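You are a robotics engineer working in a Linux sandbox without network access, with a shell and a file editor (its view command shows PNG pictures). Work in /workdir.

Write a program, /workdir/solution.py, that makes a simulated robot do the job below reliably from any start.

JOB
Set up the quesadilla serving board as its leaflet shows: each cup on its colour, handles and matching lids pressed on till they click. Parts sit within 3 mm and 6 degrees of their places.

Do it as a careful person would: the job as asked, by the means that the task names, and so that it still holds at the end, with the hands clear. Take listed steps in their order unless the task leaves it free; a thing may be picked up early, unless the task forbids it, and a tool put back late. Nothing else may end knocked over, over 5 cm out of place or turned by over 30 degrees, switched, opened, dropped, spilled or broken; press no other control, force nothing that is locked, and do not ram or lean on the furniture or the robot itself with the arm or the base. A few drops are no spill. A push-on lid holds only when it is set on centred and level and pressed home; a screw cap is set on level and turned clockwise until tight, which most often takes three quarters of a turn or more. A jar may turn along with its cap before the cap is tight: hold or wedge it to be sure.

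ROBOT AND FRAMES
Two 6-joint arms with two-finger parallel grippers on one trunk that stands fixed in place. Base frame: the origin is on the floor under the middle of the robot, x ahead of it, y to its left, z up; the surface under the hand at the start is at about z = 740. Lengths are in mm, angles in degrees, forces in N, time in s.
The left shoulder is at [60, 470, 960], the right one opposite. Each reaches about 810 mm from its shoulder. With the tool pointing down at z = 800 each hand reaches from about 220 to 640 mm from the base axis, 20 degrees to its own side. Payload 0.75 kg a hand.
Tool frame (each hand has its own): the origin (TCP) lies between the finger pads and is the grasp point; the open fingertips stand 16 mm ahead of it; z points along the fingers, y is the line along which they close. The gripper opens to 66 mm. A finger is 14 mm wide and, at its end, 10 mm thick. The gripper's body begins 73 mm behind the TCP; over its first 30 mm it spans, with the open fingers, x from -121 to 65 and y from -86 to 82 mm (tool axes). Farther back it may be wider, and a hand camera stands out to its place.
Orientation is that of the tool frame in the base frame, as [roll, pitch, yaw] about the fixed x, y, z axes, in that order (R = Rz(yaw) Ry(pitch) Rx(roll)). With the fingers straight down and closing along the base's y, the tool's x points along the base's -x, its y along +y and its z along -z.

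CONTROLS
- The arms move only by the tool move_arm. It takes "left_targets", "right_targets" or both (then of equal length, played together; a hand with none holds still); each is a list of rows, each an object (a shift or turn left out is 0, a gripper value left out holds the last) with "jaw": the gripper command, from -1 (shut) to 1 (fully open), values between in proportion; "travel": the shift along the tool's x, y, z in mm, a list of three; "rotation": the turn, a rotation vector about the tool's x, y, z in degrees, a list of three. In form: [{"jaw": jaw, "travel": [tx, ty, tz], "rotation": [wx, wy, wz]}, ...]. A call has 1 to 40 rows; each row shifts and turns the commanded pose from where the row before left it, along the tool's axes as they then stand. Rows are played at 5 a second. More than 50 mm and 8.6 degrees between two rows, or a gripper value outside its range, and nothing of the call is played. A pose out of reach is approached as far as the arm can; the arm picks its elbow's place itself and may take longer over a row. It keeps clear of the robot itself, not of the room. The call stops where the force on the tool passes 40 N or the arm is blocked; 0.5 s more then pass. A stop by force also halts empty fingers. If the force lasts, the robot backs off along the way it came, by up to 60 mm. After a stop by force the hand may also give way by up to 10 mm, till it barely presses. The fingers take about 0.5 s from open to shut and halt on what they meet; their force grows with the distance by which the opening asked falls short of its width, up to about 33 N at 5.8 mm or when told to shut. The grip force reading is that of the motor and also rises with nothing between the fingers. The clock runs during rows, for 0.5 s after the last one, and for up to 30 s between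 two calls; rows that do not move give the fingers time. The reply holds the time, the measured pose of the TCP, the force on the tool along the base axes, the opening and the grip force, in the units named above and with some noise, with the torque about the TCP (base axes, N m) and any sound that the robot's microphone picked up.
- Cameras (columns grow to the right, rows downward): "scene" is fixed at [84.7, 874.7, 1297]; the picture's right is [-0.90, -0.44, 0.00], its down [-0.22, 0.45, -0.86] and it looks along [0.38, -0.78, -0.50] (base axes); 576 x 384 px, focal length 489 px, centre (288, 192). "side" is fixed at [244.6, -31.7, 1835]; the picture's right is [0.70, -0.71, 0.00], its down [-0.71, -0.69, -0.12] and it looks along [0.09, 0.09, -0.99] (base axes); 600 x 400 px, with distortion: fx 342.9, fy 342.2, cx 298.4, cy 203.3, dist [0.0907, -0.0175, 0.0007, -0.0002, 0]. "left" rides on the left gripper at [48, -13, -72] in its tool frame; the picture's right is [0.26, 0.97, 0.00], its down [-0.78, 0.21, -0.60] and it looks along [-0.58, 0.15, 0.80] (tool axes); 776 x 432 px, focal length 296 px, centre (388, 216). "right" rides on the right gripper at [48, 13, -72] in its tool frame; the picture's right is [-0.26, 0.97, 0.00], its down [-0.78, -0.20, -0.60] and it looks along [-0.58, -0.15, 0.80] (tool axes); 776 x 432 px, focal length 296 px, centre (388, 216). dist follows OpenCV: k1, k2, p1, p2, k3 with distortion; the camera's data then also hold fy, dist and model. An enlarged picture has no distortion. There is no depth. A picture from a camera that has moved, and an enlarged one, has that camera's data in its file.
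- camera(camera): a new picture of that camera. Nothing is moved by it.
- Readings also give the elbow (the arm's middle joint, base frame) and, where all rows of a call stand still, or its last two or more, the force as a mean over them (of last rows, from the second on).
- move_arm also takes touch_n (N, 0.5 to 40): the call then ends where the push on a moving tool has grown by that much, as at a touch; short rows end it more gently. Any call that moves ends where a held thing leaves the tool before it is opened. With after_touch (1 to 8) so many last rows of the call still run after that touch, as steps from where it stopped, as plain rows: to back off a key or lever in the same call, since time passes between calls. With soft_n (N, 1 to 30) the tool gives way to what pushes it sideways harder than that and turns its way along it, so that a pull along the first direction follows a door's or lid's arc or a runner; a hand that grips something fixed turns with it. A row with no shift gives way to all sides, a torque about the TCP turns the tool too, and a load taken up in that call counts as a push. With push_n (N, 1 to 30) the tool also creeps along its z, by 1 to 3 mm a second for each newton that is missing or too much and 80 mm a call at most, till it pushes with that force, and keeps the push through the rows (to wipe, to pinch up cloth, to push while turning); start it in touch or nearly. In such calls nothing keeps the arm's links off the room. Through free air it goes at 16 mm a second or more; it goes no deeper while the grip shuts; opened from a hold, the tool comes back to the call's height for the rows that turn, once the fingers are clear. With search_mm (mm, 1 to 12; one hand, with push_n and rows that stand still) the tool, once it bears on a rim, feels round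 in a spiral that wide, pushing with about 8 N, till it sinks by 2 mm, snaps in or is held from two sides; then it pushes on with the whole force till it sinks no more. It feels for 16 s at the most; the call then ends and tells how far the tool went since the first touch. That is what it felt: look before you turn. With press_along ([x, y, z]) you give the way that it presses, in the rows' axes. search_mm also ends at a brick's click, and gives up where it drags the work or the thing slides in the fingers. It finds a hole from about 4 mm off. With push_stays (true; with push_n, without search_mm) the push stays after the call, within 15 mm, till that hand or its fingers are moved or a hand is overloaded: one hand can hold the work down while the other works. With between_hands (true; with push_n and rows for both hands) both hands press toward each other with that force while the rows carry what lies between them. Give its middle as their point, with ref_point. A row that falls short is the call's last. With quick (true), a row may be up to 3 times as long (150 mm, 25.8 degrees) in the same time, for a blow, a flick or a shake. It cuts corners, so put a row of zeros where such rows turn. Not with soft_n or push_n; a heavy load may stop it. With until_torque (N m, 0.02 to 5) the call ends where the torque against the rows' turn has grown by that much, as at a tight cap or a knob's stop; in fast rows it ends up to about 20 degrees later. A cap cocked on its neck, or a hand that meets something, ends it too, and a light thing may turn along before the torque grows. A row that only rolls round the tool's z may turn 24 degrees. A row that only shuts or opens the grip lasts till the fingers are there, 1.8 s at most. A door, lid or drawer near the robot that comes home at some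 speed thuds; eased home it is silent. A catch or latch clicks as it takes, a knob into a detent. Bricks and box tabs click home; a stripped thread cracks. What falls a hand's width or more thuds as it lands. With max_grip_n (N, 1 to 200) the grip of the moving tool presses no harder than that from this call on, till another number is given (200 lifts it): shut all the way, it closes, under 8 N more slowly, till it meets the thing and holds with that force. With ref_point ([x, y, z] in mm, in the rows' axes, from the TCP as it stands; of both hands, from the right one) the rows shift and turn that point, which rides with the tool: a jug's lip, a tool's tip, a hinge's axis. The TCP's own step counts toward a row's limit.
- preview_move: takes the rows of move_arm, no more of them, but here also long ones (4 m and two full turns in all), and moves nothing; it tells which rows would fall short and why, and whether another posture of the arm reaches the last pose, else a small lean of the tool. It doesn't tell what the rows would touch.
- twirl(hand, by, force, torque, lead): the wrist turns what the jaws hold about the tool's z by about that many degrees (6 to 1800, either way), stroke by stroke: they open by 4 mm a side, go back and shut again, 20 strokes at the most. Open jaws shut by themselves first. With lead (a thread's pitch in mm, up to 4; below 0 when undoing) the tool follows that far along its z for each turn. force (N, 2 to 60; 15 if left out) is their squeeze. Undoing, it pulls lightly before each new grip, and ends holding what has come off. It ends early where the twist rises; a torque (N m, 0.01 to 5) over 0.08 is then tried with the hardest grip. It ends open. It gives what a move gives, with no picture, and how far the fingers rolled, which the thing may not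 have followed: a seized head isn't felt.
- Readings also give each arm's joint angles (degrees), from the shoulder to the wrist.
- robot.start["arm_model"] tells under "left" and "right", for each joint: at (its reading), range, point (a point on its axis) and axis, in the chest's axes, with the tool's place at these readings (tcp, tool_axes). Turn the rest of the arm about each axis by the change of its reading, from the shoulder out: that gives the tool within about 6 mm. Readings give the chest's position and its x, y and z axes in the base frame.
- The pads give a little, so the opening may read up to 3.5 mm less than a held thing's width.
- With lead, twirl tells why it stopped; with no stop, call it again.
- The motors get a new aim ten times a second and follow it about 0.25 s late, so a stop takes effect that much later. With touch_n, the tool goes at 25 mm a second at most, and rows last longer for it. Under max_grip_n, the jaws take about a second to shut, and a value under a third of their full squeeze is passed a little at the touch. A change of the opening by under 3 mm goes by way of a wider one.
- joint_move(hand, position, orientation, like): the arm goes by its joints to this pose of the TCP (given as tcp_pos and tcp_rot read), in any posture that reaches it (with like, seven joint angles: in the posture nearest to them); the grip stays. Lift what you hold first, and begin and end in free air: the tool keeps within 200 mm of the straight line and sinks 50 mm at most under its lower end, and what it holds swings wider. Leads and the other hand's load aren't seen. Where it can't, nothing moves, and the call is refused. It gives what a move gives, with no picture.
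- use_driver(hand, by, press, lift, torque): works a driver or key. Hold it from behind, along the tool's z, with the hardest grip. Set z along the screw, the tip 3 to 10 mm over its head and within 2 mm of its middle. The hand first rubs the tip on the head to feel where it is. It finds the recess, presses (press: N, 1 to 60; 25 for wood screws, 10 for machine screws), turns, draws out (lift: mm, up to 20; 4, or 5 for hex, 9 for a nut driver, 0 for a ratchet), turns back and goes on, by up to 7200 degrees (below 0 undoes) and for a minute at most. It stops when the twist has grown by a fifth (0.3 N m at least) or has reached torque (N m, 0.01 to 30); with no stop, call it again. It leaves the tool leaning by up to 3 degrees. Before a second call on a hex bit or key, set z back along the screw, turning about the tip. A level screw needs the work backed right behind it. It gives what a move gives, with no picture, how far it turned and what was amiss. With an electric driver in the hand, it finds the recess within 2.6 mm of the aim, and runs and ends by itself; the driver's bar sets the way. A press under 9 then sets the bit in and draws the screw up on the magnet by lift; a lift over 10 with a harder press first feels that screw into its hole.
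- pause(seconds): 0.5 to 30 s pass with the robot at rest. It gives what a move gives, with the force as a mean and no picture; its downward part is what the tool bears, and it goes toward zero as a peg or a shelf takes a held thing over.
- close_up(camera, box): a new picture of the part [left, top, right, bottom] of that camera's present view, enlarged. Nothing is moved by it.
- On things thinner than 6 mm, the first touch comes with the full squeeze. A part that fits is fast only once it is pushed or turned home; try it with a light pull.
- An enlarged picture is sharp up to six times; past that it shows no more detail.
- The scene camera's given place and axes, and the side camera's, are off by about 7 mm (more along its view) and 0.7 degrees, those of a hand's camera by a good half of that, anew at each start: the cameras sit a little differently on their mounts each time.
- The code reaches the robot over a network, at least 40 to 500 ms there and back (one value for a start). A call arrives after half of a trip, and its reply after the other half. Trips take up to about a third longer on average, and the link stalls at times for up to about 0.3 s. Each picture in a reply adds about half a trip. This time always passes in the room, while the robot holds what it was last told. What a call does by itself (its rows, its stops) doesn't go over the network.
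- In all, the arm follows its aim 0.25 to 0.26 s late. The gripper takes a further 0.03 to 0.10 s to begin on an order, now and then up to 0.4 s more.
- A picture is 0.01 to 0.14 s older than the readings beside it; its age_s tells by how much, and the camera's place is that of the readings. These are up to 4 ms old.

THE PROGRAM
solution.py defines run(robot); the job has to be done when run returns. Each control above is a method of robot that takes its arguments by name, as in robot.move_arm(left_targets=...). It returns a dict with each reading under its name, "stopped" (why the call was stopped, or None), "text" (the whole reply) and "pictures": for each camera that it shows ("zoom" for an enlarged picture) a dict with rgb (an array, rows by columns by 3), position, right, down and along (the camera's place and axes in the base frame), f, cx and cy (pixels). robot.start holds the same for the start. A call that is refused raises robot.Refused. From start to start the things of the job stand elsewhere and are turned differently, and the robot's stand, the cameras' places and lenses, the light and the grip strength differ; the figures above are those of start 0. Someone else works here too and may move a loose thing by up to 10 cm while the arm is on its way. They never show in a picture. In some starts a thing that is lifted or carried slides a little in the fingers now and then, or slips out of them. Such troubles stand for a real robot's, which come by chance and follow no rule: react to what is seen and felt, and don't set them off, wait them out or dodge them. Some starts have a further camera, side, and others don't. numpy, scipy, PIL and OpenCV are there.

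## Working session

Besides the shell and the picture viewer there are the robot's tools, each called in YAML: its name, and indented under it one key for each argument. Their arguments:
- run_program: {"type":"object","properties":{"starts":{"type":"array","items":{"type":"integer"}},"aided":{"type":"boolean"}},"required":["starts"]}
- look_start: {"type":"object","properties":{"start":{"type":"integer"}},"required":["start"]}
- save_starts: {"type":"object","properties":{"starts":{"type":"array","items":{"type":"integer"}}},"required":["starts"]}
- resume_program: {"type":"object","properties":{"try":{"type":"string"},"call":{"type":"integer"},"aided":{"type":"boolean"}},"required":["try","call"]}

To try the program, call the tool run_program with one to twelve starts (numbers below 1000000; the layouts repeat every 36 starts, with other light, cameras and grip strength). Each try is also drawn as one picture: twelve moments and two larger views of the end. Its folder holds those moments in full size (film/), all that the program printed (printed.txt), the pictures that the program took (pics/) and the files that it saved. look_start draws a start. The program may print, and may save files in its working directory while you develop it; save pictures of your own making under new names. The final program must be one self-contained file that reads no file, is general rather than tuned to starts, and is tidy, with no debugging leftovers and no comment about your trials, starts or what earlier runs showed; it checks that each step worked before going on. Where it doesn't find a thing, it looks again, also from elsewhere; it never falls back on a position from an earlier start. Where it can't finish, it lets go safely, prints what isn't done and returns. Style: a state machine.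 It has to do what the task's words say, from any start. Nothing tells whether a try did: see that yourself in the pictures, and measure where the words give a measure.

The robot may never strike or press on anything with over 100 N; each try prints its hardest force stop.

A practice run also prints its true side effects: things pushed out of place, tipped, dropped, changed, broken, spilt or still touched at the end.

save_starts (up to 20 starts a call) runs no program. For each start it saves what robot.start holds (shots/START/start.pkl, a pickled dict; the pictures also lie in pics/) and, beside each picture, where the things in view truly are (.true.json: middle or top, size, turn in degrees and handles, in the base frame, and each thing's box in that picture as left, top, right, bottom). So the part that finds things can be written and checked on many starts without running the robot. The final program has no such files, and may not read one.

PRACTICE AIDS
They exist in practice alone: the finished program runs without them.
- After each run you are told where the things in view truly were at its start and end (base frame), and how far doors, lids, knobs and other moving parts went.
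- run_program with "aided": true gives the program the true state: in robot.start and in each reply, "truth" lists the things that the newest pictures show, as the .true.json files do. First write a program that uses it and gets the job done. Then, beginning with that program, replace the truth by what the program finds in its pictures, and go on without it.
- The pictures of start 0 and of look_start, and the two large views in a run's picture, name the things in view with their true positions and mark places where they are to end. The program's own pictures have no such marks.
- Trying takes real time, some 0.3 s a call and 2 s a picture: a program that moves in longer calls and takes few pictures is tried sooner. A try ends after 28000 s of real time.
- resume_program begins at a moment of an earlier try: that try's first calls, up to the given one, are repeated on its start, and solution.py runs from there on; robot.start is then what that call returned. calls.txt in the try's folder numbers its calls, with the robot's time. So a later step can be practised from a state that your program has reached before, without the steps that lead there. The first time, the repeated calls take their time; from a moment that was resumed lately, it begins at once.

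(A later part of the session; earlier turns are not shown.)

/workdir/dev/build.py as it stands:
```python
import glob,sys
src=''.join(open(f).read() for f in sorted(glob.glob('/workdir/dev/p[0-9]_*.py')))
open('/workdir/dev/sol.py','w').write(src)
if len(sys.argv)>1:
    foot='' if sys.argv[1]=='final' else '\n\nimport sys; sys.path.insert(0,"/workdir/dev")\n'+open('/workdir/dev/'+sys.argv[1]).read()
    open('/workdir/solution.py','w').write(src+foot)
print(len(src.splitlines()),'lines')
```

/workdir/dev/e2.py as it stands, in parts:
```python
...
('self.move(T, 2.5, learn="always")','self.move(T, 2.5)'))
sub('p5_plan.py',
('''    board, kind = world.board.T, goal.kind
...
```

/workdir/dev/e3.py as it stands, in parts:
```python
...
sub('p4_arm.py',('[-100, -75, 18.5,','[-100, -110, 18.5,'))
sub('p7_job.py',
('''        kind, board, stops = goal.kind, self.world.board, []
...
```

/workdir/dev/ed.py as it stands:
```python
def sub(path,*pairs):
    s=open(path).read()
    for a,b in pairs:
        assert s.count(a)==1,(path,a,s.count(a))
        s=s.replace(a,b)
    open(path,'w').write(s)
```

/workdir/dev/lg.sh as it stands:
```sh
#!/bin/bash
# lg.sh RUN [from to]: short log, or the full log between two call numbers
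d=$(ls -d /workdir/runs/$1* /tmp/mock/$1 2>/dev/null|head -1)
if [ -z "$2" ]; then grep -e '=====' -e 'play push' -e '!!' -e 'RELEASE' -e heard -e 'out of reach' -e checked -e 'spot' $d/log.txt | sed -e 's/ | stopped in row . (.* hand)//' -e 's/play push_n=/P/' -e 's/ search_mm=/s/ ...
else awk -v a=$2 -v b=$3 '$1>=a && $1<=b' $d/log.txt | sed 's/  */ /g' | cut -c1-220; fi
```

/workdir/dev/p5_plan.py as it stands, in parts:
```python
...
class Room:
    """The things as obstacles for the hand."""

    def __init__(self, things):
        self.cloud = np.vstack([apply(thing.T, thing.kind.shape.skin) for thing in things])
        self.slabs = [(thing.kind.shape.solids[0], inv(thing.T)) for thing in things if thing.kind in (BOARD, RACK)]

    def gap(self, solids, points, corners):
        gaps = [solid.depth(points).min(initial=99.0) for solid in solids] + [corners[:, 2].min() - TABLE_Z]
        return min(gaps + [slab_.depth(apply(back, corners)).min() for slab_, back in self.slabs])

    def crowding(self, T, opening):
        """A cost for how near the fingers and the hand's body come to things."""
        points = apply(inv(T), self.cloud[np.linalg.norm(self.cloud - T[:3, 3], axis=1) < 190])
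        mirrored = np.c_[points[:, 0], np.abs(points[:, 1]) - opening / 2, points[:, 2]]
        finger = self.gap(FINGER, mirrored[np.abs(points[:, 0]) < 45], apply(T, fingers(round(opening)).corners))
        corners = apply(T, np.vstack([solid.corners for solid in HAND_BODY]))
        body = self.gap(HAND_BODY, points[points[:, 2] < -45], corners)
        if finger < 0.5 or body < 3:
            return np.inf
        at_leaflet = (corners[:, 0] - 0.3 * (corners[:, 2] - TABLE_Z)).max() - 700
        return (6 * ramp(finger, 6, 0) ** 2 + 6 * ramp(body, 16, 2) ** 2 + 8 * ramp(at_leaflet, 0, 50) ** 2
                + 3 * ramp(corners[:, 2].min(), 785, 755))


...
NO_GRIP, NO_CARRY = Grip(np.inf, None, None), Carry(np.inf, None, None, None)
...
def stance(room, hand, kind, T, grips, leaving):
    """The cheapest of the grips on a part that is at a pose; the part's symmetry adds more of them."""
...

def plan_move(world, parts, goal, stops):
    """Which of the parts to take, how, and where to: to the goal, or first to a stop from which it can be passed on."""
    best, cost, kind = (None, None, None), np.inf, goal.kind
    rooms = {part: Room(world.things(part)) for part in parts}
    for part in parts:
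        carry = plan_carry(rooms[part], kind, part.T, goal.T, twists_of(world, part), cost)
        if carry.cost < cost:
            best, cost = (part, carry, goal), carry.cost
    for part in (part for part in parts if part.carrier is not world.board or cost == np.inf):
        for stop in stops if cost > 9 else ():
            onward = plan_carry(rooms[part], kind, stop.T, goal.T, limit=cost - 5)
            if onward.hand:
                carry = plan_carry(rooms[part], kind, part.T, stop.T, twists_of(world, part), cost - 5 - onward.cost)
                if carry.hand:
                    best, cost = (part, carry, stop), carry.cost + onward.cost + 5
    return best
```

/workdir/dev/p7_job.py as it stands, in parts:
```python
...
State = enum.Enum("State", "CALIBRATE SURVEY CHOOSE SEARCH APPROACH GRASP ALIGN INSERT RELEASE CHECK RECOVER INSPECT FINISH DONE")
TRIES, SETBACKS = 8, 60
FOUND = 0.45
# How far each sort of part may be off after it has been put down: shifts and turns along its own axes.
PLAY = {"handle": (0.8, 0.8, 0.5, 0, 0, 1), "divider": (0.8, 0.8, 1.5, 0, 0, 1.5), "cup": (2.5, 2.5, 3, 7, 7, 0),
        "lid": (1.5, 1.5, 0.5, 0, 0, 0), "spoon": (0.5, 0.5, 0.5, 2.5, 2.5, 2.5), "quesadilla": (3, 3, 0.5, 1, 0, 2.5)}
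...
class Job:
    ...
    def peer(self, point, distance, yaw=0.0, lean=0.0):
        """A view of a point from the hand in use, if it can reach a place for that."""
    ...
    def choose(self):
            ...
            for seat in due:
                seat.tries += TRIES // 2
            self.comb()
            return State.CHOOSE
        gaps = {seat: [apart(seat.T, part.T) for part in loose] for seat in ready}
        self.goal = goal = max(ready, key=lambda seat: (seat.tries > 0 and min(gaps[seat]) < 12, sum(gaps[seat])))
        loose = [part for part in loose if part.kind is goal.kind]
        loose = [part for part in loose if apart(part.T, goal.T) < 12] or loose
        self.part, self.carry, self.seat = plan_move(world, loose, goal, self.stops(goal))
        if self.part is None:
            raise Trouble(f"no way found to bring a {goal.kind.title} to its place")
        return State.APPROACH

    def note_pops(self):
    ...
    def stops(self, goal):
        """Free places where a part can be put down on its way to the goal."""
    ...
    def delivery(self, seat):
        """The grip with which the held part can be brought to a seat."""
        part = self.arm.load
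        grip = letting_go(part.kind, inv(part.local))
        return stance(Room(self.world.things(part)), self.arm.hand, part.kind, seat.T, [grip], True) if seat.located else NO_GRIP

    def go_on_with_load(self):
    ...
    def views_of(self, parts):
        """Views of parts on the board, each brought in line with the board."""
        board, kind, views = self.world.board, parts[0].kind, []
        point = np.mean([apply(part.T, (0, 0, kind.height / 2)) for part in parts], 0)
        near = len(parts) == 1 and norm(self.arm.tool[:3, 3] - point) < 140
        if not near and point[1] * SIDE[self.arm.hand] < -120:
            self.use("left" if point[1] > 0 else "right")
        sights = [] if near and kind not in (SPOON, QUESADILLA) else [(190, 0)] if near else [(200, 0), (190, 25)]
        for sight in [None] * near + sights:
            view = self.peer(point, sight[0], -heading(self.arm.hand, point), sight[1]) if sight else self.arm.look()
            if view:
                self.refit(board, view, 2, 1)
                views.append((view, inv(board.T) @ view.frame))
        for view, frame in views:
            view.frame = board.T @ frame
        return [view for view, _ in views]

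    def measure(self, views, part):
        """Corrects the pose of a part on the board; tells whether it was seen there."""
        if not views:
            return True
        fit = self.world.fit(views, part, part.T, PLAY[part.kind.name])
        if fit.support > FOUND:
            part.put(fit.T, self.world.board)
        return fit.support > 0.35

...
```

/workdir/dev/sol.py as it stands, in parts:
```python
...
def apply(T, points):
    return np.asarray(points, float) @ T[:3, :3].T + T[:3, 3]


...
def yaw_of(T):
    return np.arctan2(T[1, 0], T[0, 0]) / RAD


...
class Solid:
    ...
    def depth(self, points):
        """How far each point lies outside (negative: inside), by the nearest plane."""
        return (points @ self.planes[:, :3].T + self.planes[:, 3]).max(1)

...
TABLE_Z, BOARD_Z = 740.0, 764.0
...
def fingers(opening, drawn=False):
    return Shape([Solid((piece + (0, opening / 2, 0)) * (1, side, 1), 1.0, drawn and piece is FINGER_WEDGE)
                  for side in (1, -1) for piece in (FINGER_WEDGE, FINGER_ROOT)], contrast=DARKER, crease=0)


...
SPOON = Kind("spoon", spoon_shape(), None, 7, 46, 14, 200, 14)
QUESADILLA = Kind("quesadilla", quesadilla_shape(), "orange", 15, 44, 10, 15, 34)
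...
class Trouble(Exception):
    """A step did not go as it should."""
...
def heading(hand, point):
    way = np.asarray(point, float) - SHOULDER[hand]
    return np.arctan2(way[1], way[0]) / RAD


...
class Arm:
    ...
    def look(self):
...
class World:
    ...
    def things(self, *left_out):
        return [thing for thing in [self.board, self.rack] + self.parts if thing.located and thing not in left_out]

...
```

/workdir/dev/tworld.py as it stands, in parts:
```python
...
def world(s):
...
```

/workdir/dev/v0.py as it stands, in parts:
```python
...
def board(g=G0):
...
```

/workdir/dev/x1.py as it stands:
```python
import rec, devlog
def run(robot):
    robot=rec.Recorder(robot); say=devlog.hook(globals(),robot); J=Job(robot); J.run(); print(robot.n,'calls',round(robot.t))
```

```bash
cd /workdir/dev; cat mock.py
```

```text
"dev only: a crude stand-in for the robot, to exercise the program's logic"
import sys,os,time; sys.path.insert(0,'/workdir/dev')
import numpy as np, cv2, data, sol as S
from sol import *
COL={'board':(150,95,60),'rack':(150,155,155),'handle':(45,45,48),'divider':(175,145,95),'spoon':(200,160,110),'quesadilla':(228,185,120),'red':(205,50,45),'green':(70,150,70),'white':(245,245,243)}
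CLEAR={'divider':1.4,'spoon':1.4,'cup':3.5,'handle':1.4,'lid':1.6}
class Obj:
    def __init__(s,kind,T): s.kind,s.T,s.fast,s.hand,s.inside=kind,T,False,None,None
def paint(o,p,n,ray):
    k=o.kind; c=np.tile(np.array(COL[k.colour if k.round else k.name],'f4'),(len(p),1)); u,v=p[:,0],p[:,1]; top=n[:,2]>.99
    if k is BOARD:
        for x in SLOTS: c[top&(abs(u-x)<3.6)&(abs(v)<25.6)]*=.35
        q=p+ray*(-9.6/np.minimum(ray[:,2:],-1e-3))
        for col,y in LANES.items():
            c[top&(np.hypot(u-HOLE_U,v-y)<4.8)]*=.35; w=top&(np.hypot(u-WELL_U,v-y)<24); c[w]*=.7
            c[w&(np.hypot(q[:,0]-WELL_U,q[:,1]-y)<14)]=COL[col]
    if k.name=='cup': c[top&(np.hypot(u,v)<22.8)]*=.72
    if k is QUESADILLA: c[(abs(v)<4.8)&(n[:,2]>-.5)]=(240,165,45)
    return c
class Mock:
    class Refused(Exception): pass
    def __init__(s,start,seed=0,slips=(),moves=(),lying=.5):
        s.rng=rng=np.random.default_rng(seed*100+start); T=data.truth(start); b=[t for t in T if 'board' in t['name']][0]
        s.board=Obj(BOARD,flat(*b['centre'][:2],764,b['yaw']))
        d=np.array([t['centre'][:2]+[t['yaw']] for t in T if t['name']=='divider']).mean(0); s.rack=Obj(RACK,flat(d[0],d[1],740,d[2]))
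        s.objs=[s.board,s.rack]+[Obj(k,s.rack.T@l) for k,l in RACK_SEATS]
        for t in T:
            if t['name']=='toasted quesadilla': s.objs.append(Obj(QUESADILLA,flat(*t['centre'][:2],t['foot_top_z'][0],t['yaw']+90)))
            for n,c in (('salsa','red'),('sour','white'),('guac','green')):
                if t['name'].startswith(n): s.objs.append(Obj(CUPS[c],flat(*t['centre'][:2],740)))
        for k in [HANDLE,HANDLE,*LIDS.values()]:
            while True:
                P=flat(rng.uniform(290,640),b['centre'][1]-rng.uniform(0,430),740-5*0,rng.uniform(0,360))
                if s.roomy(k,P,38): s.objs.append(Obj(k,P)); break
        s.cal={h:Calibration(h) for h in HANDS}; s.q={};s.cmd={};s.op={};s.wander={};s.load={h:None for h in HANDS};s.sag={}
        for h in HANDS:
            s.cal[h].values=np.r_[rng.normal(size=6)*Calibration.SPREAD[:6]*.7,np.zeros(6)]; s.cal[h].mount=nudge(nominal_mount(h),np.r_[rng.normal(size=3)*2,rng.normal(size=3)*.2])
            s.cmd[h]=flat(400,250*SIDE[h],1010)@pose(DOWN); s.q[h]=inverse(h,s.cmd[h]); s.op[h]=66.; s.wander[h]=np.zeros(6); s.sag[h]=rng.uniform(-.5,0)
        s.heard=[]; s.n=0; s.lifts=0; s.slips=dict(slips); s.moves=dict(moves); s.lying=lying; s.notes=[]; s.t=0; s.slip_at=None; s.start=s.reply()
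        y,x=np.mgrid[:432,:776]; s.rays=np.dstack([(x-387.5)/296,(y-215.5)/296,np.ones(x.shape)]).astype('f4')
    def note(s,*a):
        t=' '.join(map(str,a))
        if not s.notes or s.notes[-1][1]!=t: s.notes.append((s.n,t)); print('   mock',s.n,t,flush=True)
    def roomy(s,k,P,gap,*out):
        pts=apply(P,k.shape.skin[::3])[:,:2]
        for o in s.objs:
            if o in out or o.hand: continue
            if o.kind in (BOARD,RACK):
                if o.kind.shape.solids[0].depth(apply(inv(o.T),np.c_[pts,0*pts[:,0]+750])).min()<gap: return False
            elif apart(o.T,P)<330 and np.linalg.norm(apply(o.T,o.kind.shape.skin[::5])[None,:,:2]-pts[:,None],axis=2).min()<gap: return False
        return True
    def true(s,h): return s.cal[h].true(forward(h,s.q[h]))
    def reply(s,stopped=None):
        r={'stopped':stopped,'text':'\n'.join(['heard: '+', '.join(s.heard)] if s.heard else []),'time_s':s.n}; s.heard=[]
        for h in HANDS:
            T=forward(h,s.q[h]); r|={h+'_tcp_pos':T[:3,3].round(1),h+'_tcp_rot':Rotation.from_matrix(T[:3,:3]).as_euler('xyz',degrees=True).round(1),h+'_opening':round(s.op[h],1),h+'_joint angles':[0]*7,h+'_contact_force':[0,0,0],h+'_grip_force':0}
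        return r
    def seats(s,k):
        out=[s.board.T@l for st in LEAFLET_STEPS for kk,l in st if kk.name==k.name and k.name in CLEAR and k.name!='lid']+[s.rack.T@l for kk,l in RACK_SEATS if kk is k]
        return out+[o.T@shift(z=28.5) for o in s.objs if k.name=='lid' and o.kind.name=='cup' and lean_of(o.T)<8]
    def contact(s,o,T):
        "the shift that keeps a part out of what is under it"
        k=o.kind
        for P in s.seats(k) if lean_of(T)<12 else ():
            d=(P-T)[:3,3]; r=norm(d[:2])
            if r<12 and d[2]>-k.depth:
                if r<CLEAR[k.name] or o.inside:
                    o.inside=True; push=np.r_[d[:2]*max(0,1-(2 if k.name=='cup' else .5)/max(r,1e-6)),max(0,d[2]+(k.clicks and not o.fast))]
                    if k.clicks and not o.fast and d[2]>2: o.fast=True; s.heard.append('snap')
                    if o.fast: push[2]=d[2]
                    return push
                return np.array([0,0,d[2]+k.depth])
        if o.fast: return min(((P-T)[:3,3] for P in s.seats(k)),key=norm)
        o.inside=False; pts=apply(T,k.shape.corners); floor=np.full(len(pts),740.)
        for b,z in ((s.board,764),(s.rack,758)): floor[b.kind.shape.solids[0].depth(apply(inv(b.T),np.c_[pts[:,:2],0*floor+750]))<0]=z
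        return np.array([0,0,max(0,(floor-pts[:,2]).max())])
    def step(s,h):
        c=inverse(h,s.cmd[h]); s.wander[h]=.8*s.wander[h]+.6*s.rng.normal(size=6)*[.06,.15,.2,.1,.12,.1]
        lever=norm(wrist(h,s.cmd[h])[:2])/500
        lo=np.array([-.15,s.sag[h]-2.2*lever,-.75,-.15,-.25,-.2])+s.wander[h]; hi=np.array([.15,s.sag[h],0,.2,.25,.2])+s.wander[h]
        s.q[h]=c-np.clip(c-s.q[h],lo,hi); s.comply(h)
    def comply(s,h):
        o=s.load[h]; T=s.true(h)
        if o:
            d=s.contact(o,T@o.rel[h])
            if d.any(): s.q[h]=inverse(h,s.cal[h].reading(shift(*d)@T)); T=s.true(h)
            if sum(x is o for x in s.load.values())==1: o.T=T@o.rel[h]
            if s.slip_at is not None and o.T[2,3]>s.slip_at: s.slip_at=None; s.note('SLIP',o.kind.title); s.drop(h,True)
        s.watch(h,T)
    def watch(s,h,T):
        hand=Shape(fingers(round(s.op[h])).solids+HAND_BODY); held=s.load[h]
        if apply(T,hand.corners)[:,2].min()<739: s.note('HIT table by',h)
        for o in s.objs:
            if o is held or norm((o.T-T)[:3,3])>300: continue
            p=apply(inv(T)@o.T,o.kind.shape.skin); d=min(x.depth(p).min() for x in hand.solids)
            if o.kind in (BOARD,RACK): d=min(d,o.kind.shape.solids[0].depth(apply(inv(o.T)@T,hand.corners)).min())
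            if d<-1.5: s.note('HIT',o.kind.title,'by',h,'hand')
            if held and o.kind not in (BOARD,RACK) and (held.kind.name,o.kind.name)!=('lid','cup') and apart(o.T,held.T)<120:
                p=apply(inv(o.T)@held.T,held.kind.shape.skin)
                if min(x.depth(p).min() for x in o.kind.shape.solids)<-1.5: s.note('HIT',o.kind.title,'by held',held.kind.title)
    def drop(s,h,slip=False):
        o=s.load[h]; s.load[h]=None; s.op[h]=.1 if slip else s.op[h]
        if o in s.load.values(): return
        o.hand=None; k=o.kind
        if o.fast: return
        if slip:
            down=s.rng.random()<s.lying and not k.round
            for i in range(200):
                P=flat(*(o.T[:2,3]+s.rng.normal(size=2)*(15+i)),800,yaw_of(o.T)+s.rng.normal()*20)@turn(0,s.rng.choice([90,-90]) if down or k in (SPOON,DIVIDER) else 0)
                if s.roomy(k,P,4,o): break
            o.T=P
        elif lean_of(o.T)<12: o.T=flat(*o.T[:3,3],yaw_of(o.T))
        z=o.T[2,3]
        for _ in range(300):
            o.T=shift(z=-1)@o.T; d=s.contact(o,o.T); o.T=shift(*d)@o.T
            if d[2]>0: break
        if slip: s.note('lands',o.T[:3,3].round(),'lean',round(lean_of(o.T)))
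        elif z-o.T[2,3]>8: s.note('FELL',k.title,round(z-o.T[2,3]))
    def jaws(s,h,w):
        T=s.true(h)
        if s.load[h]:
            if w>s.op[h]+1: s.drop(h); s.op[h]=w
            return
        for o in s.objs[2:] if w<s.op[h] else ():
            if norm((o.T-T)[:3,3])>120: continue
            g=np.mgrid[-2:8.5:2.5,-s.op[h]/2:s.op[h]/2:.25,4:16.5:2].reshape(3,-1).T; p=apply(inv(o.T)@T,g); y=g[np.min([x.depth(p) for x in o.kind.shape.solids],0)<0,1]
            if len(y) and np.ptp(y)>w:
                rel=inv(T)@o.T; rel=shift(y=-(y.min()+y.max())/2)@rel; width=np.ptp(y)
                if abs(rel[1,1])>.6 and o.kind in (HANDLE,DIVIDER,QUESADILLA):
                    a=np.cross(rel[:3,1],[0,np.sign(rel[1,1]),0]); rel=PADS@pose(rot(unit(a)*np.arcsin(min(1,norm(a)))/RAD))@inv(PADS)@rel; rel[1,3]=0; width=o.kind.width
                o.rel=getattr(o,'rel',{})|{h:rel}; o.hand=h; s.load[h]=o; s.op[h]=max(width-1.2,2); s.lifts+=1; o.inside=o.inside or any(norm((P-o.T)[:3,3])<3 for P in s.seats(o.kind))
                if s.lifts in s.slips: s.slip_at=o.T[2,3]+s.slips[s.lifts]
                return
        s.op[h]=max(w,.1)
    def move_arm(s,left_targets=None,right_targets=None,push_n=None,press_along=None,search_mm=None,max_grip_n=None,**k):
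        s.n+=1; h='left' if left_targets else 'right'; rows=left_targets or right_targets; assert 1<=len(rows)<=40; short=False
        for r in rows: assert norm(r.get('travel',0))<=50 and norm(r.get('rotation',0))<=8.6,r
        for r in rows:
            s.cmd[h]=nudge(s.cmd[h],np.r_[r.get('travel',[0,0,0]),r.get('rotation',[0,0,0])]); q=inverse(h,s.cmd[h])
            short|=norm(wrist(h,s.cmd[h]))>605.8 or q[1]>-8.7 or q[4]>126 or max(abs(q[3]),abs(q[5]))>175
            s.step(h)
            if 'jaw' in r: s.jaws(h,(r['jaw']+1)*33)
        stopped=None
        if push_n:
            o=s.load[h]; searched=False
            for _ in range(80):
                z=s.true(h)[2,3]; s.q[h]=inverse(h,shift(z=-(4 if push_n>10 and o and o.inside else 1))@forward(h,s.q[h])); s.comply(h)
                if s.true(h)[2,3]>z-.05:
                    near=[P for P in s.seats(o.kind) if apart(P,o.T)<4] if search_mm and not o.inside and not searched else []; searched=True
                    if not near or s.rng.random()<.2: break
                    s.q[h]=inverse(h,shift(*(near[0]-o.T)[:2,3])@forward(h,s.q[h]))
            stopped='sank' if search_mm and o and o.inside else None
            for g in HANDS: s.cmd[g]=forward(g,s.q[g]+(Arm.EASY if stopped and g==h else 0))
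        if s.lifts in s.moves and not s.load[h] and len(rows)>9: s.shove(s.moves.pop(s.lifts))
        r=s.reply(stopped); r['text']+='\nout of reach'*bool(short); return r
    def shove(s,name):
        os_=[o for o in s.objs if o.kind.name==name and (o is s.board or o.T[2,3]<745)]
        if not os_: return
        o=os_[s.rng.integers(len(os_))]; riders=[x for x in s.objs[2:] if o.kind in (BOARD,RACK) and o.kind.shape.solids[0].depth(apply(inv(o.T),[[*x.T[:2,3],750]]))[0]<0]
        for i in range(300):
            a=s.rng.uniform(0,6.3); r=s.rng.uniform(40,100)*(1-i/320); P=shift(r*np.cos(a),r*np.sin(a))@o.T@turn(2,s.rng.normal()*8)
            if s.roomy(o.kind,P,12,o,*riders) and 270<P[0,3]<680:
                for x in riders: x.T=P@inv(o.T)@x.T
                o.T=P; s.note('MOVED',o.kind.title,round(r)); return
    def joint_move(s,hand,position,orientation,like=None):
        s.n+=1; s.cmd[hand]=pose(Rotation.from_euler('xyz',orientation,degrees=True).as_matrix(),position); s.step(hand); return s.reply()
    def pause(s,seconds): s.n+=1; return s.reply()
    def camera(s,camera):
        s.n+=1; h=camera; F=s.true(h)@s.cal[h].mount; eye=F[:3,3]; D=s.rays@F[:3,:3].T.astype('f4')
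        with np.errstate(divide='ignore'): depth=np.where(D[...,2]<-1e-3,(740-eye[2])/D[...,2],1e5).astype('f4')
        X=eye+D*depth[...,None]; table=(X[...,0]>215)&(X[...,0]<900)&(abs(X[...,1])<750)
        im=np.where(table[...,None],np.float32([235,190,138]),np.float32([120,130,160])); depth[~table]=1e5; L=unit(np.array([.3,.4,1]))
        items=[(o,o.kind.shape.solids,o.T) for o in s.objs]+[(None,fingers(round(s.op[g])).solids+(HAND_BODY if g!=h else []),s.true(g)) for g in HANDS]
        for o,solids,T in items:
            e=apply(inv(T),eye)
            for x in solids:
                C=apply(inv(F)@T,x.corners)
                if C[:,2].max()<5: continue
                uv=C[:,:2]/np.maximum(C[:,2:],1)*296+(388,216); a=np.clip(uv.min(0)-2,0,(776,432)).astype(int); b=np.clip(uv.max(0)+2,0,(776,432)).astype(int)
                if (b<=a).any(): continue
                w=np.s_[a[1]:b[1],a[0]:b[0]]; ray=D[w].reshape(-1,3)@T[:3,:3].astype('f4'); N=x.planes[:,:3].astype('f4'); st=(N@e+x.planes[:,3]).astype('f4')
                sl=ray@N.T; sl[sl==0]=1e-9; t=-st/sl; en=np.where(sl<0,t,0); i=en.argmax(1); en=en.max(1); hit=(en<np.where(sl>0,t,1e5).min(1))&(en<depth[w].ravel())&(en>0)
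                if hit.any():
                    n=N[i[hit]]; c=paint(o,e+ray[hit]*en[hit,None],n,ray[hit]) if o else np.float32([40,38,38])
                    m=hit.reshape(depth[w].shape); im[w][m]=c*(.72+.28*(n@T[:3,:3].T@L))[:,None]; depth[w][m]=en[hit]
        im=np.clip(cv2.GaussianBlur(im,(0,0),.8)+s.rng.normal(size=im.shape)*2,0,255).astype('u1'); R=forward(h,s.q[h])@nominal_mount(h)
        r=s.reply(); r['pictures']={h:dict(rgb=im,position=R[:3,3],right=R[:3,0],down=R[:3,1],along=R[:3,2],f=296,cx=388,cy=216)}; return r
    def verdict(s):
        bad=[]
        for st in LEAFLET_STEPS:
            for k,l in st:
                P=s.board.T@l; o=min((o for o in s.objs if o.kind is k),key=lambda o:norm((o.T-P)[:3,3]))
                if norm((o.T-P)[:3,3])>3 or lean_of(o.T)>6 or k.clicks and not o.fast: bad.append('%s %.1f'%(k.title,norm((o.T-P)[:3,3])))
        return bad or 'DONE'
if __name__=='__main__':
    import devlog
    start=int(sys.argv[1]); kw=eval('dict(%s)'%' '.join(sys.argv[2:])); d='/tmp/mock/%d_%d'%(start,kw.get('seed',0)); os.makedirs(d,exist_ok=True); os.chdir(d); pics=kw.pop('pics',False)
    t=time.time(); R=Mock(start,**kw); devlog.hook(vars(S),R,pics); S.Job(R).run(); print('start',start,kw,R.verdict(),R.n,'calls %.0fs'%(time.time()-t))
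```

View /workdir/start0/pics/000_scene.png

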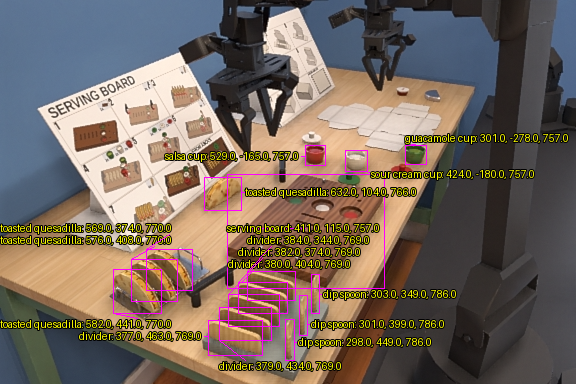

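```bash
cd /workdir; tail -30 runs/015_start2/printed.txt | cut -c1-200; ls runs/015_start2; bash dev/lg.sh 015 | tail -70; cat dev/devlog.py
```

```text
386 GRASP: the hand does not get to the green lid
440 INSERT: the spoon does not go down into its place
512 INSERT: the spoon does not go down into its place
515 Not done: a spoon is not in its place.
515 Not done: a quesadilla is not in its place.
515 Not done: a quesadilla is not in its place.
515 Not done: a quesadilla is not in its place.
515 Not done: a quesadilla is not in its place.
525 525 calls 908
calls.txt
dbg
film
film.png
log.txt
pics
printed.txt
rec.pkl
snaps.pkl
solution.py
141 P3 [380.7 -97.1 794.1] op 4.8 F [-0.3 -0.8 7.0] 
141 -- RELEASE height -0.1 off [ 0.3 -0.3]
146 checked divider [ 0.5 -0.2 0.3 0.0 0.0 -0.2] ok
146 ===== divider from [380.4 228.7 745.0] to [-25.0 0.0] left cost 4.9 lean 24 open 18
169 P3 [375.8 -68.9 793.1] op 4.9 F [-4.3 5.1 7.5] 
169 -- RELEASE height -0.7 off [-0.5 -0.9]
174 checked divider [ 0.1 -0.3 0.1 -0.0 -0.0 0.2] ok
174 ===== divider from [383.1 201.2 745.2] to [-54.0 0.0] left cost 2.1 lean 16 open 18
194 P3 [369.3 -42.3 790.9] op 5.0 F [-1.8 3.8 9.5] 
194 -- RELEASE height -0.6 off [-0.2 -1.0]
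199 checked divider [-0.3 0.2 -0.0 -0.0 0.0 -0.2] ok
199 ===== divider from [392.6 142.0 745.1] to [-83.0 0.0] left cost 0.7 lean 8 open 18
220 P3 [377.4 -13.0 790.2] op 5.0 F [-4.5 7.8 7.4] 
220 -- RELEASE height -1.3 off [-0.1 -0.5]
225 checked divider [-0.4 0.1 -0.1 0.0 -0.0 0.3] ok
225 ===== divider from [387.3 172.7 745.2] to [-112.0 0.0] left cost 0.3 lean 0 open 18
245 P3 [376.8 14.4 792.1] op 4.9 F [0.0 2.4 9.5] 
245 -- RELEASE height -1.2 off [-0.6 -0.9]
247 move l 3 [376.1 15.0 794.5] err [-2.7 3.9 -5.8] 0.8 Fz -3.2 op 12.6 heard: pop
250 checked divider [-0.5 0.1 -0.1 0.0 0.0 0.1] ok
250 ===== red cup from [ 414.1 -403.3 738.7] to [ 54.0 -63.0] right cost 0.0 lean 0 open 66
273 -- RELEASE height 2.0 off [ 0.7 -0.1]
278 checked red cup [ 0.3 -0.2 -0.3 -0.0 0.0 135.0] ok
278 ===== white cup from [ 696.3 -348.5 740.6] to [54.0 0.0] right cost 2.4 lean 32 open 66
296 -- RELEASE height 0.9 off [-0.0 0.6]
301 checked white cup [ 0.0 0.3 0.2 -0.0 0.0 -120.0] ok
301 ===== green cup from [ 495.8 -519.7 739.3] to [54.0 63.0] right cost 0.0 lean 0 open 66
319 -- RELEASE height 2.1 off [-0.2 -0.3]
324 checked green cup [ 0.3 -0.3 -0.2 -0.0 -0.0 135.0] ok
324 ===== red lid from [ 558.6 -146.2 739.3] to [ 54.0 -63.0] right cost 0.6 lean 16 open 34
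342 P14s3.0 [ 314.8 -149.5 811.9] op 16.5 F [-1.8 -0.9 4.2] went [-0.1, 0.4, -1.0] | heard: snap: sank
342 -- RELEASE height 0.9 off [1.3 0.7]
347 checked red lid [ -0.9 -1.3 0.2 -0.0 0.0 -165.0] ok
347 ===== white lid from [ 411.2 -315.6 739.6] to [54.0 0.0] right cost 0.0 lean 0 open 34
369 P14s3.0 [ 382.5 -146.5 810.2] op 16.1 F [-1.3 -0.8 0.2] went [-0.7, -0.5, -1.0] | heard: snap: sank
369 -- RELEASE height 1.0 off [0.6 1.3]
374 checked white lid [ -0.5 0.9 0.3 0.0 -0.0 120.0] ok
374 ===== green lid from [ 565.5 -380.9 739.7] to [54.0 63.0] right cost 0.0 lean 0 open 34
386 !! GRASP: the hand does not get to the green lid
390 ===== green lid from [ 565.6 -379.9 741.4] to [54.0 63.0] right cost 0.0 lean 0 open 34
411 P14s3.5 [ 444.9 -143.4 809.7] op 16.3 F [-1.2 -0.9 5.3] went [0.4, 0.1, -1.1] | heard: snap: sank
411 -- RELEASE height 0.3 off [0.9 1.2]
416 checked green lid [ 0.4 0.2 0.2 -0.0 -0.0 135.0] ok
416 ===== spoon from [309.8 142.2 742.8] to [105.0 63.0] right cost 2.9 lean 32 open 19
439 P3 [ 446.4 -197.2 842.0] op 3.9 F [-4.8 -3.9 5.9] 
440 P7s3.0 [ 447.3 -196.8 840.9] op 3.9 F [5.8 5.3 8.2] went [0.6, 0.4, -1.3]
440 !! INSERT: the spoon does not go down into its place
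455 P3 [ 445.8 -196.7 839.5] op 4.0 F [-4.8 -1.3 5.0] 
456 P7s3.5 [ 445.8 -195.7 821.8] op 4.0 F [-10.2 -5.6 7.4] went [0.0, 0.8, -3.0]
456 -- RELEASE height -5.4 off [2.6 2.5]
461 checked spoon [ 0.2 -0.6 0.3 3.9 0.9 -0.5] ok
461 ===== spoon from [301.7 191.8 743.3] to [105.0 0.0] right cost 5.9 lean 48 open 19
484 P3 [ 382.6 -201.1 842.0] op 3.9 F [-4.7 -4.0 5.7] 
485 P7s3.0 [ 383.1 -199.2 827.0] op 3.9 F [-3.2 -1.8 3.6] went [0.5, 2.0, -15.0]: sank
485 -- RELEASE height -2.2 off [2.6 4.3]
490 checked spoon [ 0.4 0.1 0.3 0.2 1.7 -1.1] ok
490 ===== spoon from [292.3 240.0 743.2] to [105.0 -63.0] left cost 6.2 lean 40 open 19
511 P3 [ 319.1 -195.5 839.6] op 3.7 F [-1.3 3.0 4.4] 
512 P7s3.0 [ 318.5 -194.7 837.1] op 3.7 F [ 3.0 -10.0 12.1] left hand out of reach, approached as far as the arm can: row 3 (row 3: joint 2 at its end (1 is at the should
512 !! INSERT: the spoon does not go down into its place
515 !! Not done: a spoon is not in its place.
515 !! Not done: a quesadilla is not in its place.
515 !! Not done: a quesadilla is not in its place.
515 !! Not done: a quesadilla is not in its place.
515 !! Not done: a quesadilla is not in its place.
516 P3 [ 318.0 -192.5 841.2] op 3.7 F [ 5.5 -11.2 -1.1] 
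517 P3 [ 319.0 -196.4 837.3] op 3.7 F [ 4.1 -9.4 4.2] 
518 P3 [ 319.1 -197.9 836.9] op 3.7 F [ 3.1 -5.8 3.6] 
519 P3 [ 319.1 -199.1 837.1] op 3.7 F [-1.1 2.6 3.3] 
525 !! 525 calls 908
"dev only: logging hooks, applied to the solution's globals"
import numpy as np, cv2, os, dbg, types, time, builtins, pickle
np.set_printoptions(suppress=True,precision=1,linewidth=220,floatmode='fixed')
def hook(g,robot,pics=True):
    S=types.SimpleNamespace(**g); Arm,World,Job=g['Arm'],g['World'],g['Job']
    os.makedirs('dbg',exist_ok=True); log=open('log.txt','w'); st={'quiet':0}
    def say(*a): print(robot.n,*a,file=log,flush=True)
    def pr(*a): say('!!',*a); builtins.print(robot.n,*a)
    g['say']=say; g['print']=pr
    follow=Arm.follow
    def f(s,poses,*a,**k):
        try: return follow(s,poses,*a,**k)
        finally:
            T=s.tool; W=poses[-1]
            say('move',s.hand[0],len(poses),W[:3,3],'err',T[:3,3]-W[:3,3],'%.1f'%S.norm(S.rotvec(T@S.inv(W))),'Fz',s.reply[s.hand+'_contact_force'][2],'op',s.opening,sound(s.reply))
    Arm.follow=f
    def sound(r):
        t=[l for l in r['text'].split('\n') if not l.startswith(('left_','right_','time_s','chest')) and l.strip() and 'joints allow' not in l]
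        return ' | '.join(t).replace('; the commanded pose is now the measured one','').replace('tool went since the first touch','went').replace('it sank and bears again, or is held from two sides','sank')[:300]
    play=Arm.play
    def p(s,rows,**k):
        r=play(s,rows,**k)
        if k: say('play',' '.join('%s=%s'%(a,b) for a,b in k.items() if a!='press_along'),s.tool[:3,3],'op',s.opening,'grip',s.reply[s.hand+'_grip_force'],'F',np.array(s.reply[s.hand+'_contact_force']),sound(s.reply))
        return r
    Arm.play=p
    fit=World.fit; cnt=[0]
    def w(s,views,thing,T,sigma,*a,**k):
        r=fit(s,views,thing,T,sigma,*a,**k)
        if st['quiet']: return r
        cnt[0]+=1
        say('fit',cnt[0],thing.kind.title,'sup %.2f seen %.0f share %.2f'%(r.support,r.seen,r.share),'d',S.offset(T,r.T),'at',r.T[:3,3])
        if pics:
            im=dbg.draw(S,views[0],[(s.shape(thing),r.T,s.blockers(thing,r.T))]); cv2.putText(im,'%d #%d %s %.2f'%(robot.n,cnt[0],thing.kind.title,r.support),(5,425),0,.6,(0,255,0),2)
            cv2.imwrite('dbg/%03d.jpg'%cnt[0],im)
        return r
    World.fit=w
    spot=World.spot
    def sp(s,views,plan,thing,*a):
        st['quiet']+=1
        try: r=spot(s,views,plan,thing,*a)
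        finally: st['quiet']-=1
        say('spot',thing.kind.title,' '.join('%.2f(%d,%d,%d)'%(m,T[0,3],T[1,3],S.yaw_of(T)) for m,T in r[:7])); return r
    World.spot=sp
    look=Arm.look; snaps=open('snaps.pkl','wb')
    def lk(s):
        v=look(s); J=st.get('job')
        if J:
            W=J.world; allt=[W.board,W.rack]+W.parts
            pickle.dump(dict(n=robot.n,hand=s.hand,frame=v.frame,tool=v.tool,op=s.opening,state=st['state'],part=allt.index(J.part) if J.part else -1,cal=(s.calibration.values,s.calibration.mount),
              things=[(t.kind.title,t.T.copy() if t.located else None,'table' if t.carrier is None else 'hand' if isinstance(t.carrier,Arm) else t.carrier.kind.name) for t in allt]),snaps); snaps.flush()
        return v
    Arm.look=lk
    step=Job.step
    def stp(s,state):
        n=st['state']=state.name; st['job']=s
        if n=='APPROACH': say('=====',s.part.kind.title,'from',s.part.T[:3,3],'to',s.seat.local[:2,3],'' if s.seat is s.goal else 'RELAY',s.carry.hand,'cost %.1f lean %.0f open %.0f'%(s.carry.cost,180-S.lean_of(s.carry.held),s.carry.grip.opening))
        elif n=='RELEASE': say('--',n,'height %.1f'%s.height(),'off',(s.arm.load.T-s.target())[:2,3])
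        elif n!='CHOOSE': say('--',n)
        before=list(s.unchecked)
        r=step(s,state)
        for part,seat in before if n=='CHECK' else ():
            if (part,seat) not in s.unchecked: say('checked',part.kind.title,min((S.offset(seat.local@S.turn(2,a),part.local) for a in (0,180)),key=lambda e:S.norm(e[3:]) if not part.kind.round else 0) if part.located else 'LOST','ok' if seat.part else 'NOT OK' if seat is s.goal else '-')
        return r
    Job.step=stp
    return say
```

```bash
cd /workdir/dev; cat > /tmp/e.py <<'EOF'
from ed import sub
sub('p7_job.py',
('''        sights = [] if near and kind not in (SPOON, QUESADILLA) else [(190, 0)] if near else [(200, 0), (190, 25)]
        for sight in [None] * near + sights:
            view = self.peer(point, sight[0], -heading(self.arm.hand, point), sight[1]) if sight else self.arm.look()
''','''        across = (yaw_of(board.T) - heading(self.arm.hand, point) + 90) % 180 - 90
        sights = [] if near and kind not in (SPOON, QUESADILLA) else [(170, across)] if near else [(220, across), (270, 0)]
        for sight in [None] * near + sights:
            view = self.peer(point, *sight) if sight else self.arm.look()
'''),
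('''        """Corrects the pose of a part on the board; tells whether it was seen there."""
        if not views:
            return True
        fit = self.world.fit(views, part, part.T, PLAY[part.kind.name])
        if fit.support > FOUND:
''','''        """Corrects the pose of a part on the board; tells whether it is there, as far as the views show."""
        fit = self.world.fit(views, part, part.T, PLAY[part.kind.name])
        if fit.seen < 10:
            return True
        if fit.support > FOUND:
'''),
('''        self.part, self.carry, self.seat = plan_move(world, loose, goal, self.stops(goal))
        if self.part is None:
            raise Trouble(f"no way found to bring a {goal.kind.title} to its place")
        return State.APPROACH
''','''        for give in (0.0, 3.0):
            self.part, self.carry, self.seat = plan_move(world, loose, goal, self.stops(goal), give)
            if self.part:
                return State.APPROACH
        raise Trouble(f"no way found to bring a {goal.kind.title} to its place")
'''),
('''        return stance(Room(self.world.things(part)), self.arm.hand, part.kind, seat.T, [grip], True) if seat.located else NO_GRIP
''','''        room = Room(self.world.things(part), 3.0)
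        return stance(room, self.arm.hand, part.kind, seat.T, [grip], True) if seat.located else NO_GRIP
'''))
sub('p5_plan.py',
('''    """The things as obstacles for the hand."""

    def __init__(self, things):
''','''    """The things as obstacles for the hand. The fingers may nudge a part aside by the give."""

    def __init__(self, things, give):
        self.give = give
'''),
('''    def gap(self, solids, points, corners):
        gaps = [solid.depth(points).min(initial=99.0) for solid in solids] + [corners[:, 2].min() - TABLE_Z]
''','''    def gap(self, solids, points, corners, give=0.0):
        gaps = [solid.depth(points).min(initial=99.0) + give for solid in solids] + [corners[:, 2].min() - TABLE_Z]
'''),
('''apply(T, fingers(round(opening)).corners))''','''apply(T, fingers(round(opening)).corners), self.give)'''),
('''def plan_move(world, parts, goal, stops):''','''def plan_move(world, parts, goal, stops, give):'''),
('''Room(world.things(part)) for part''','''Room(world.things(part), give) for part'''))
EOF
python /tmp/e.py && python build.py x1.py; grep -n "plan_move" tworld.py; (OMP_NUM_THREADS=1 timeout 560 python mock.py 5 > /tmp/m5.txt 2>&1 &  OMP_NUM_THREADS=1 timeout 560 python mock.py 1 > /tmp/m1.txt 2>&1; wait); tail -20 /tmp/m5.txt /tmp/m1.txt
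```

```text
Traceback (most recent call last):
  File "/tmp/e.py", line 1, in <module>
    from ed import sub
ModuleNotFoundError: No module named 'ed'
tail: option used in invalid context -- 2
```

```bash
cd /workdir/dev; tail -n 8 /tmp/m5.txt; tail -n 8 /tmp/m1.txt; PYTHONPATH=. python /tmp/e.py && python - <<'EOF'
from ed import sub
sub('p7_job.py',
('''        room = Room(self.world.things(part), 3.0)
        return stance(room, self.arm.hand, part.kind, seat.T, [grip], True) if seat.located else NO_GRIP
''','''        for give in GIVES if seat.located else ():
            best = stance(Room(self.world.things(part), give), self.arm.hand, part.kind, seat.T, [grip], True)
            if best is not NO_GRIP:
                return best
        return NO_GRIP
'''),('for give in (0.0, 3.0):','for give in GIVES:'),('FOUND = 0.45\n','FOUND = 0.45\nGIVES = (0.0, 3.0)\n'))
EOF
python build.py x1.py; grep -n "plan_move" tworld.py
```

```text
774 CHOOSE: no way found to bring a quesadilla to its place
775 CHOOSE: no way found to bring a quesadilla to its place
776 CHOOSE: no way found to bring a quesadilla to its place
783 A spoon has not stayed where it was put.
909 Not done: a spoon is not in its place.
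909 Not done: a quesadilla is not in its place.
909 Not done: a quesadilla is not in its place.
start 5 {} ['quesadilla 3.7', 'quesadilla 5.0'] 910 calls 305s
360 GRASP: the fingers missed the red lid
750 A spoon has not stayed where it was put.
876 Not done: a spoon is not in its place.
start 1 {} DONE 877 calls 272s
1728 lines
```

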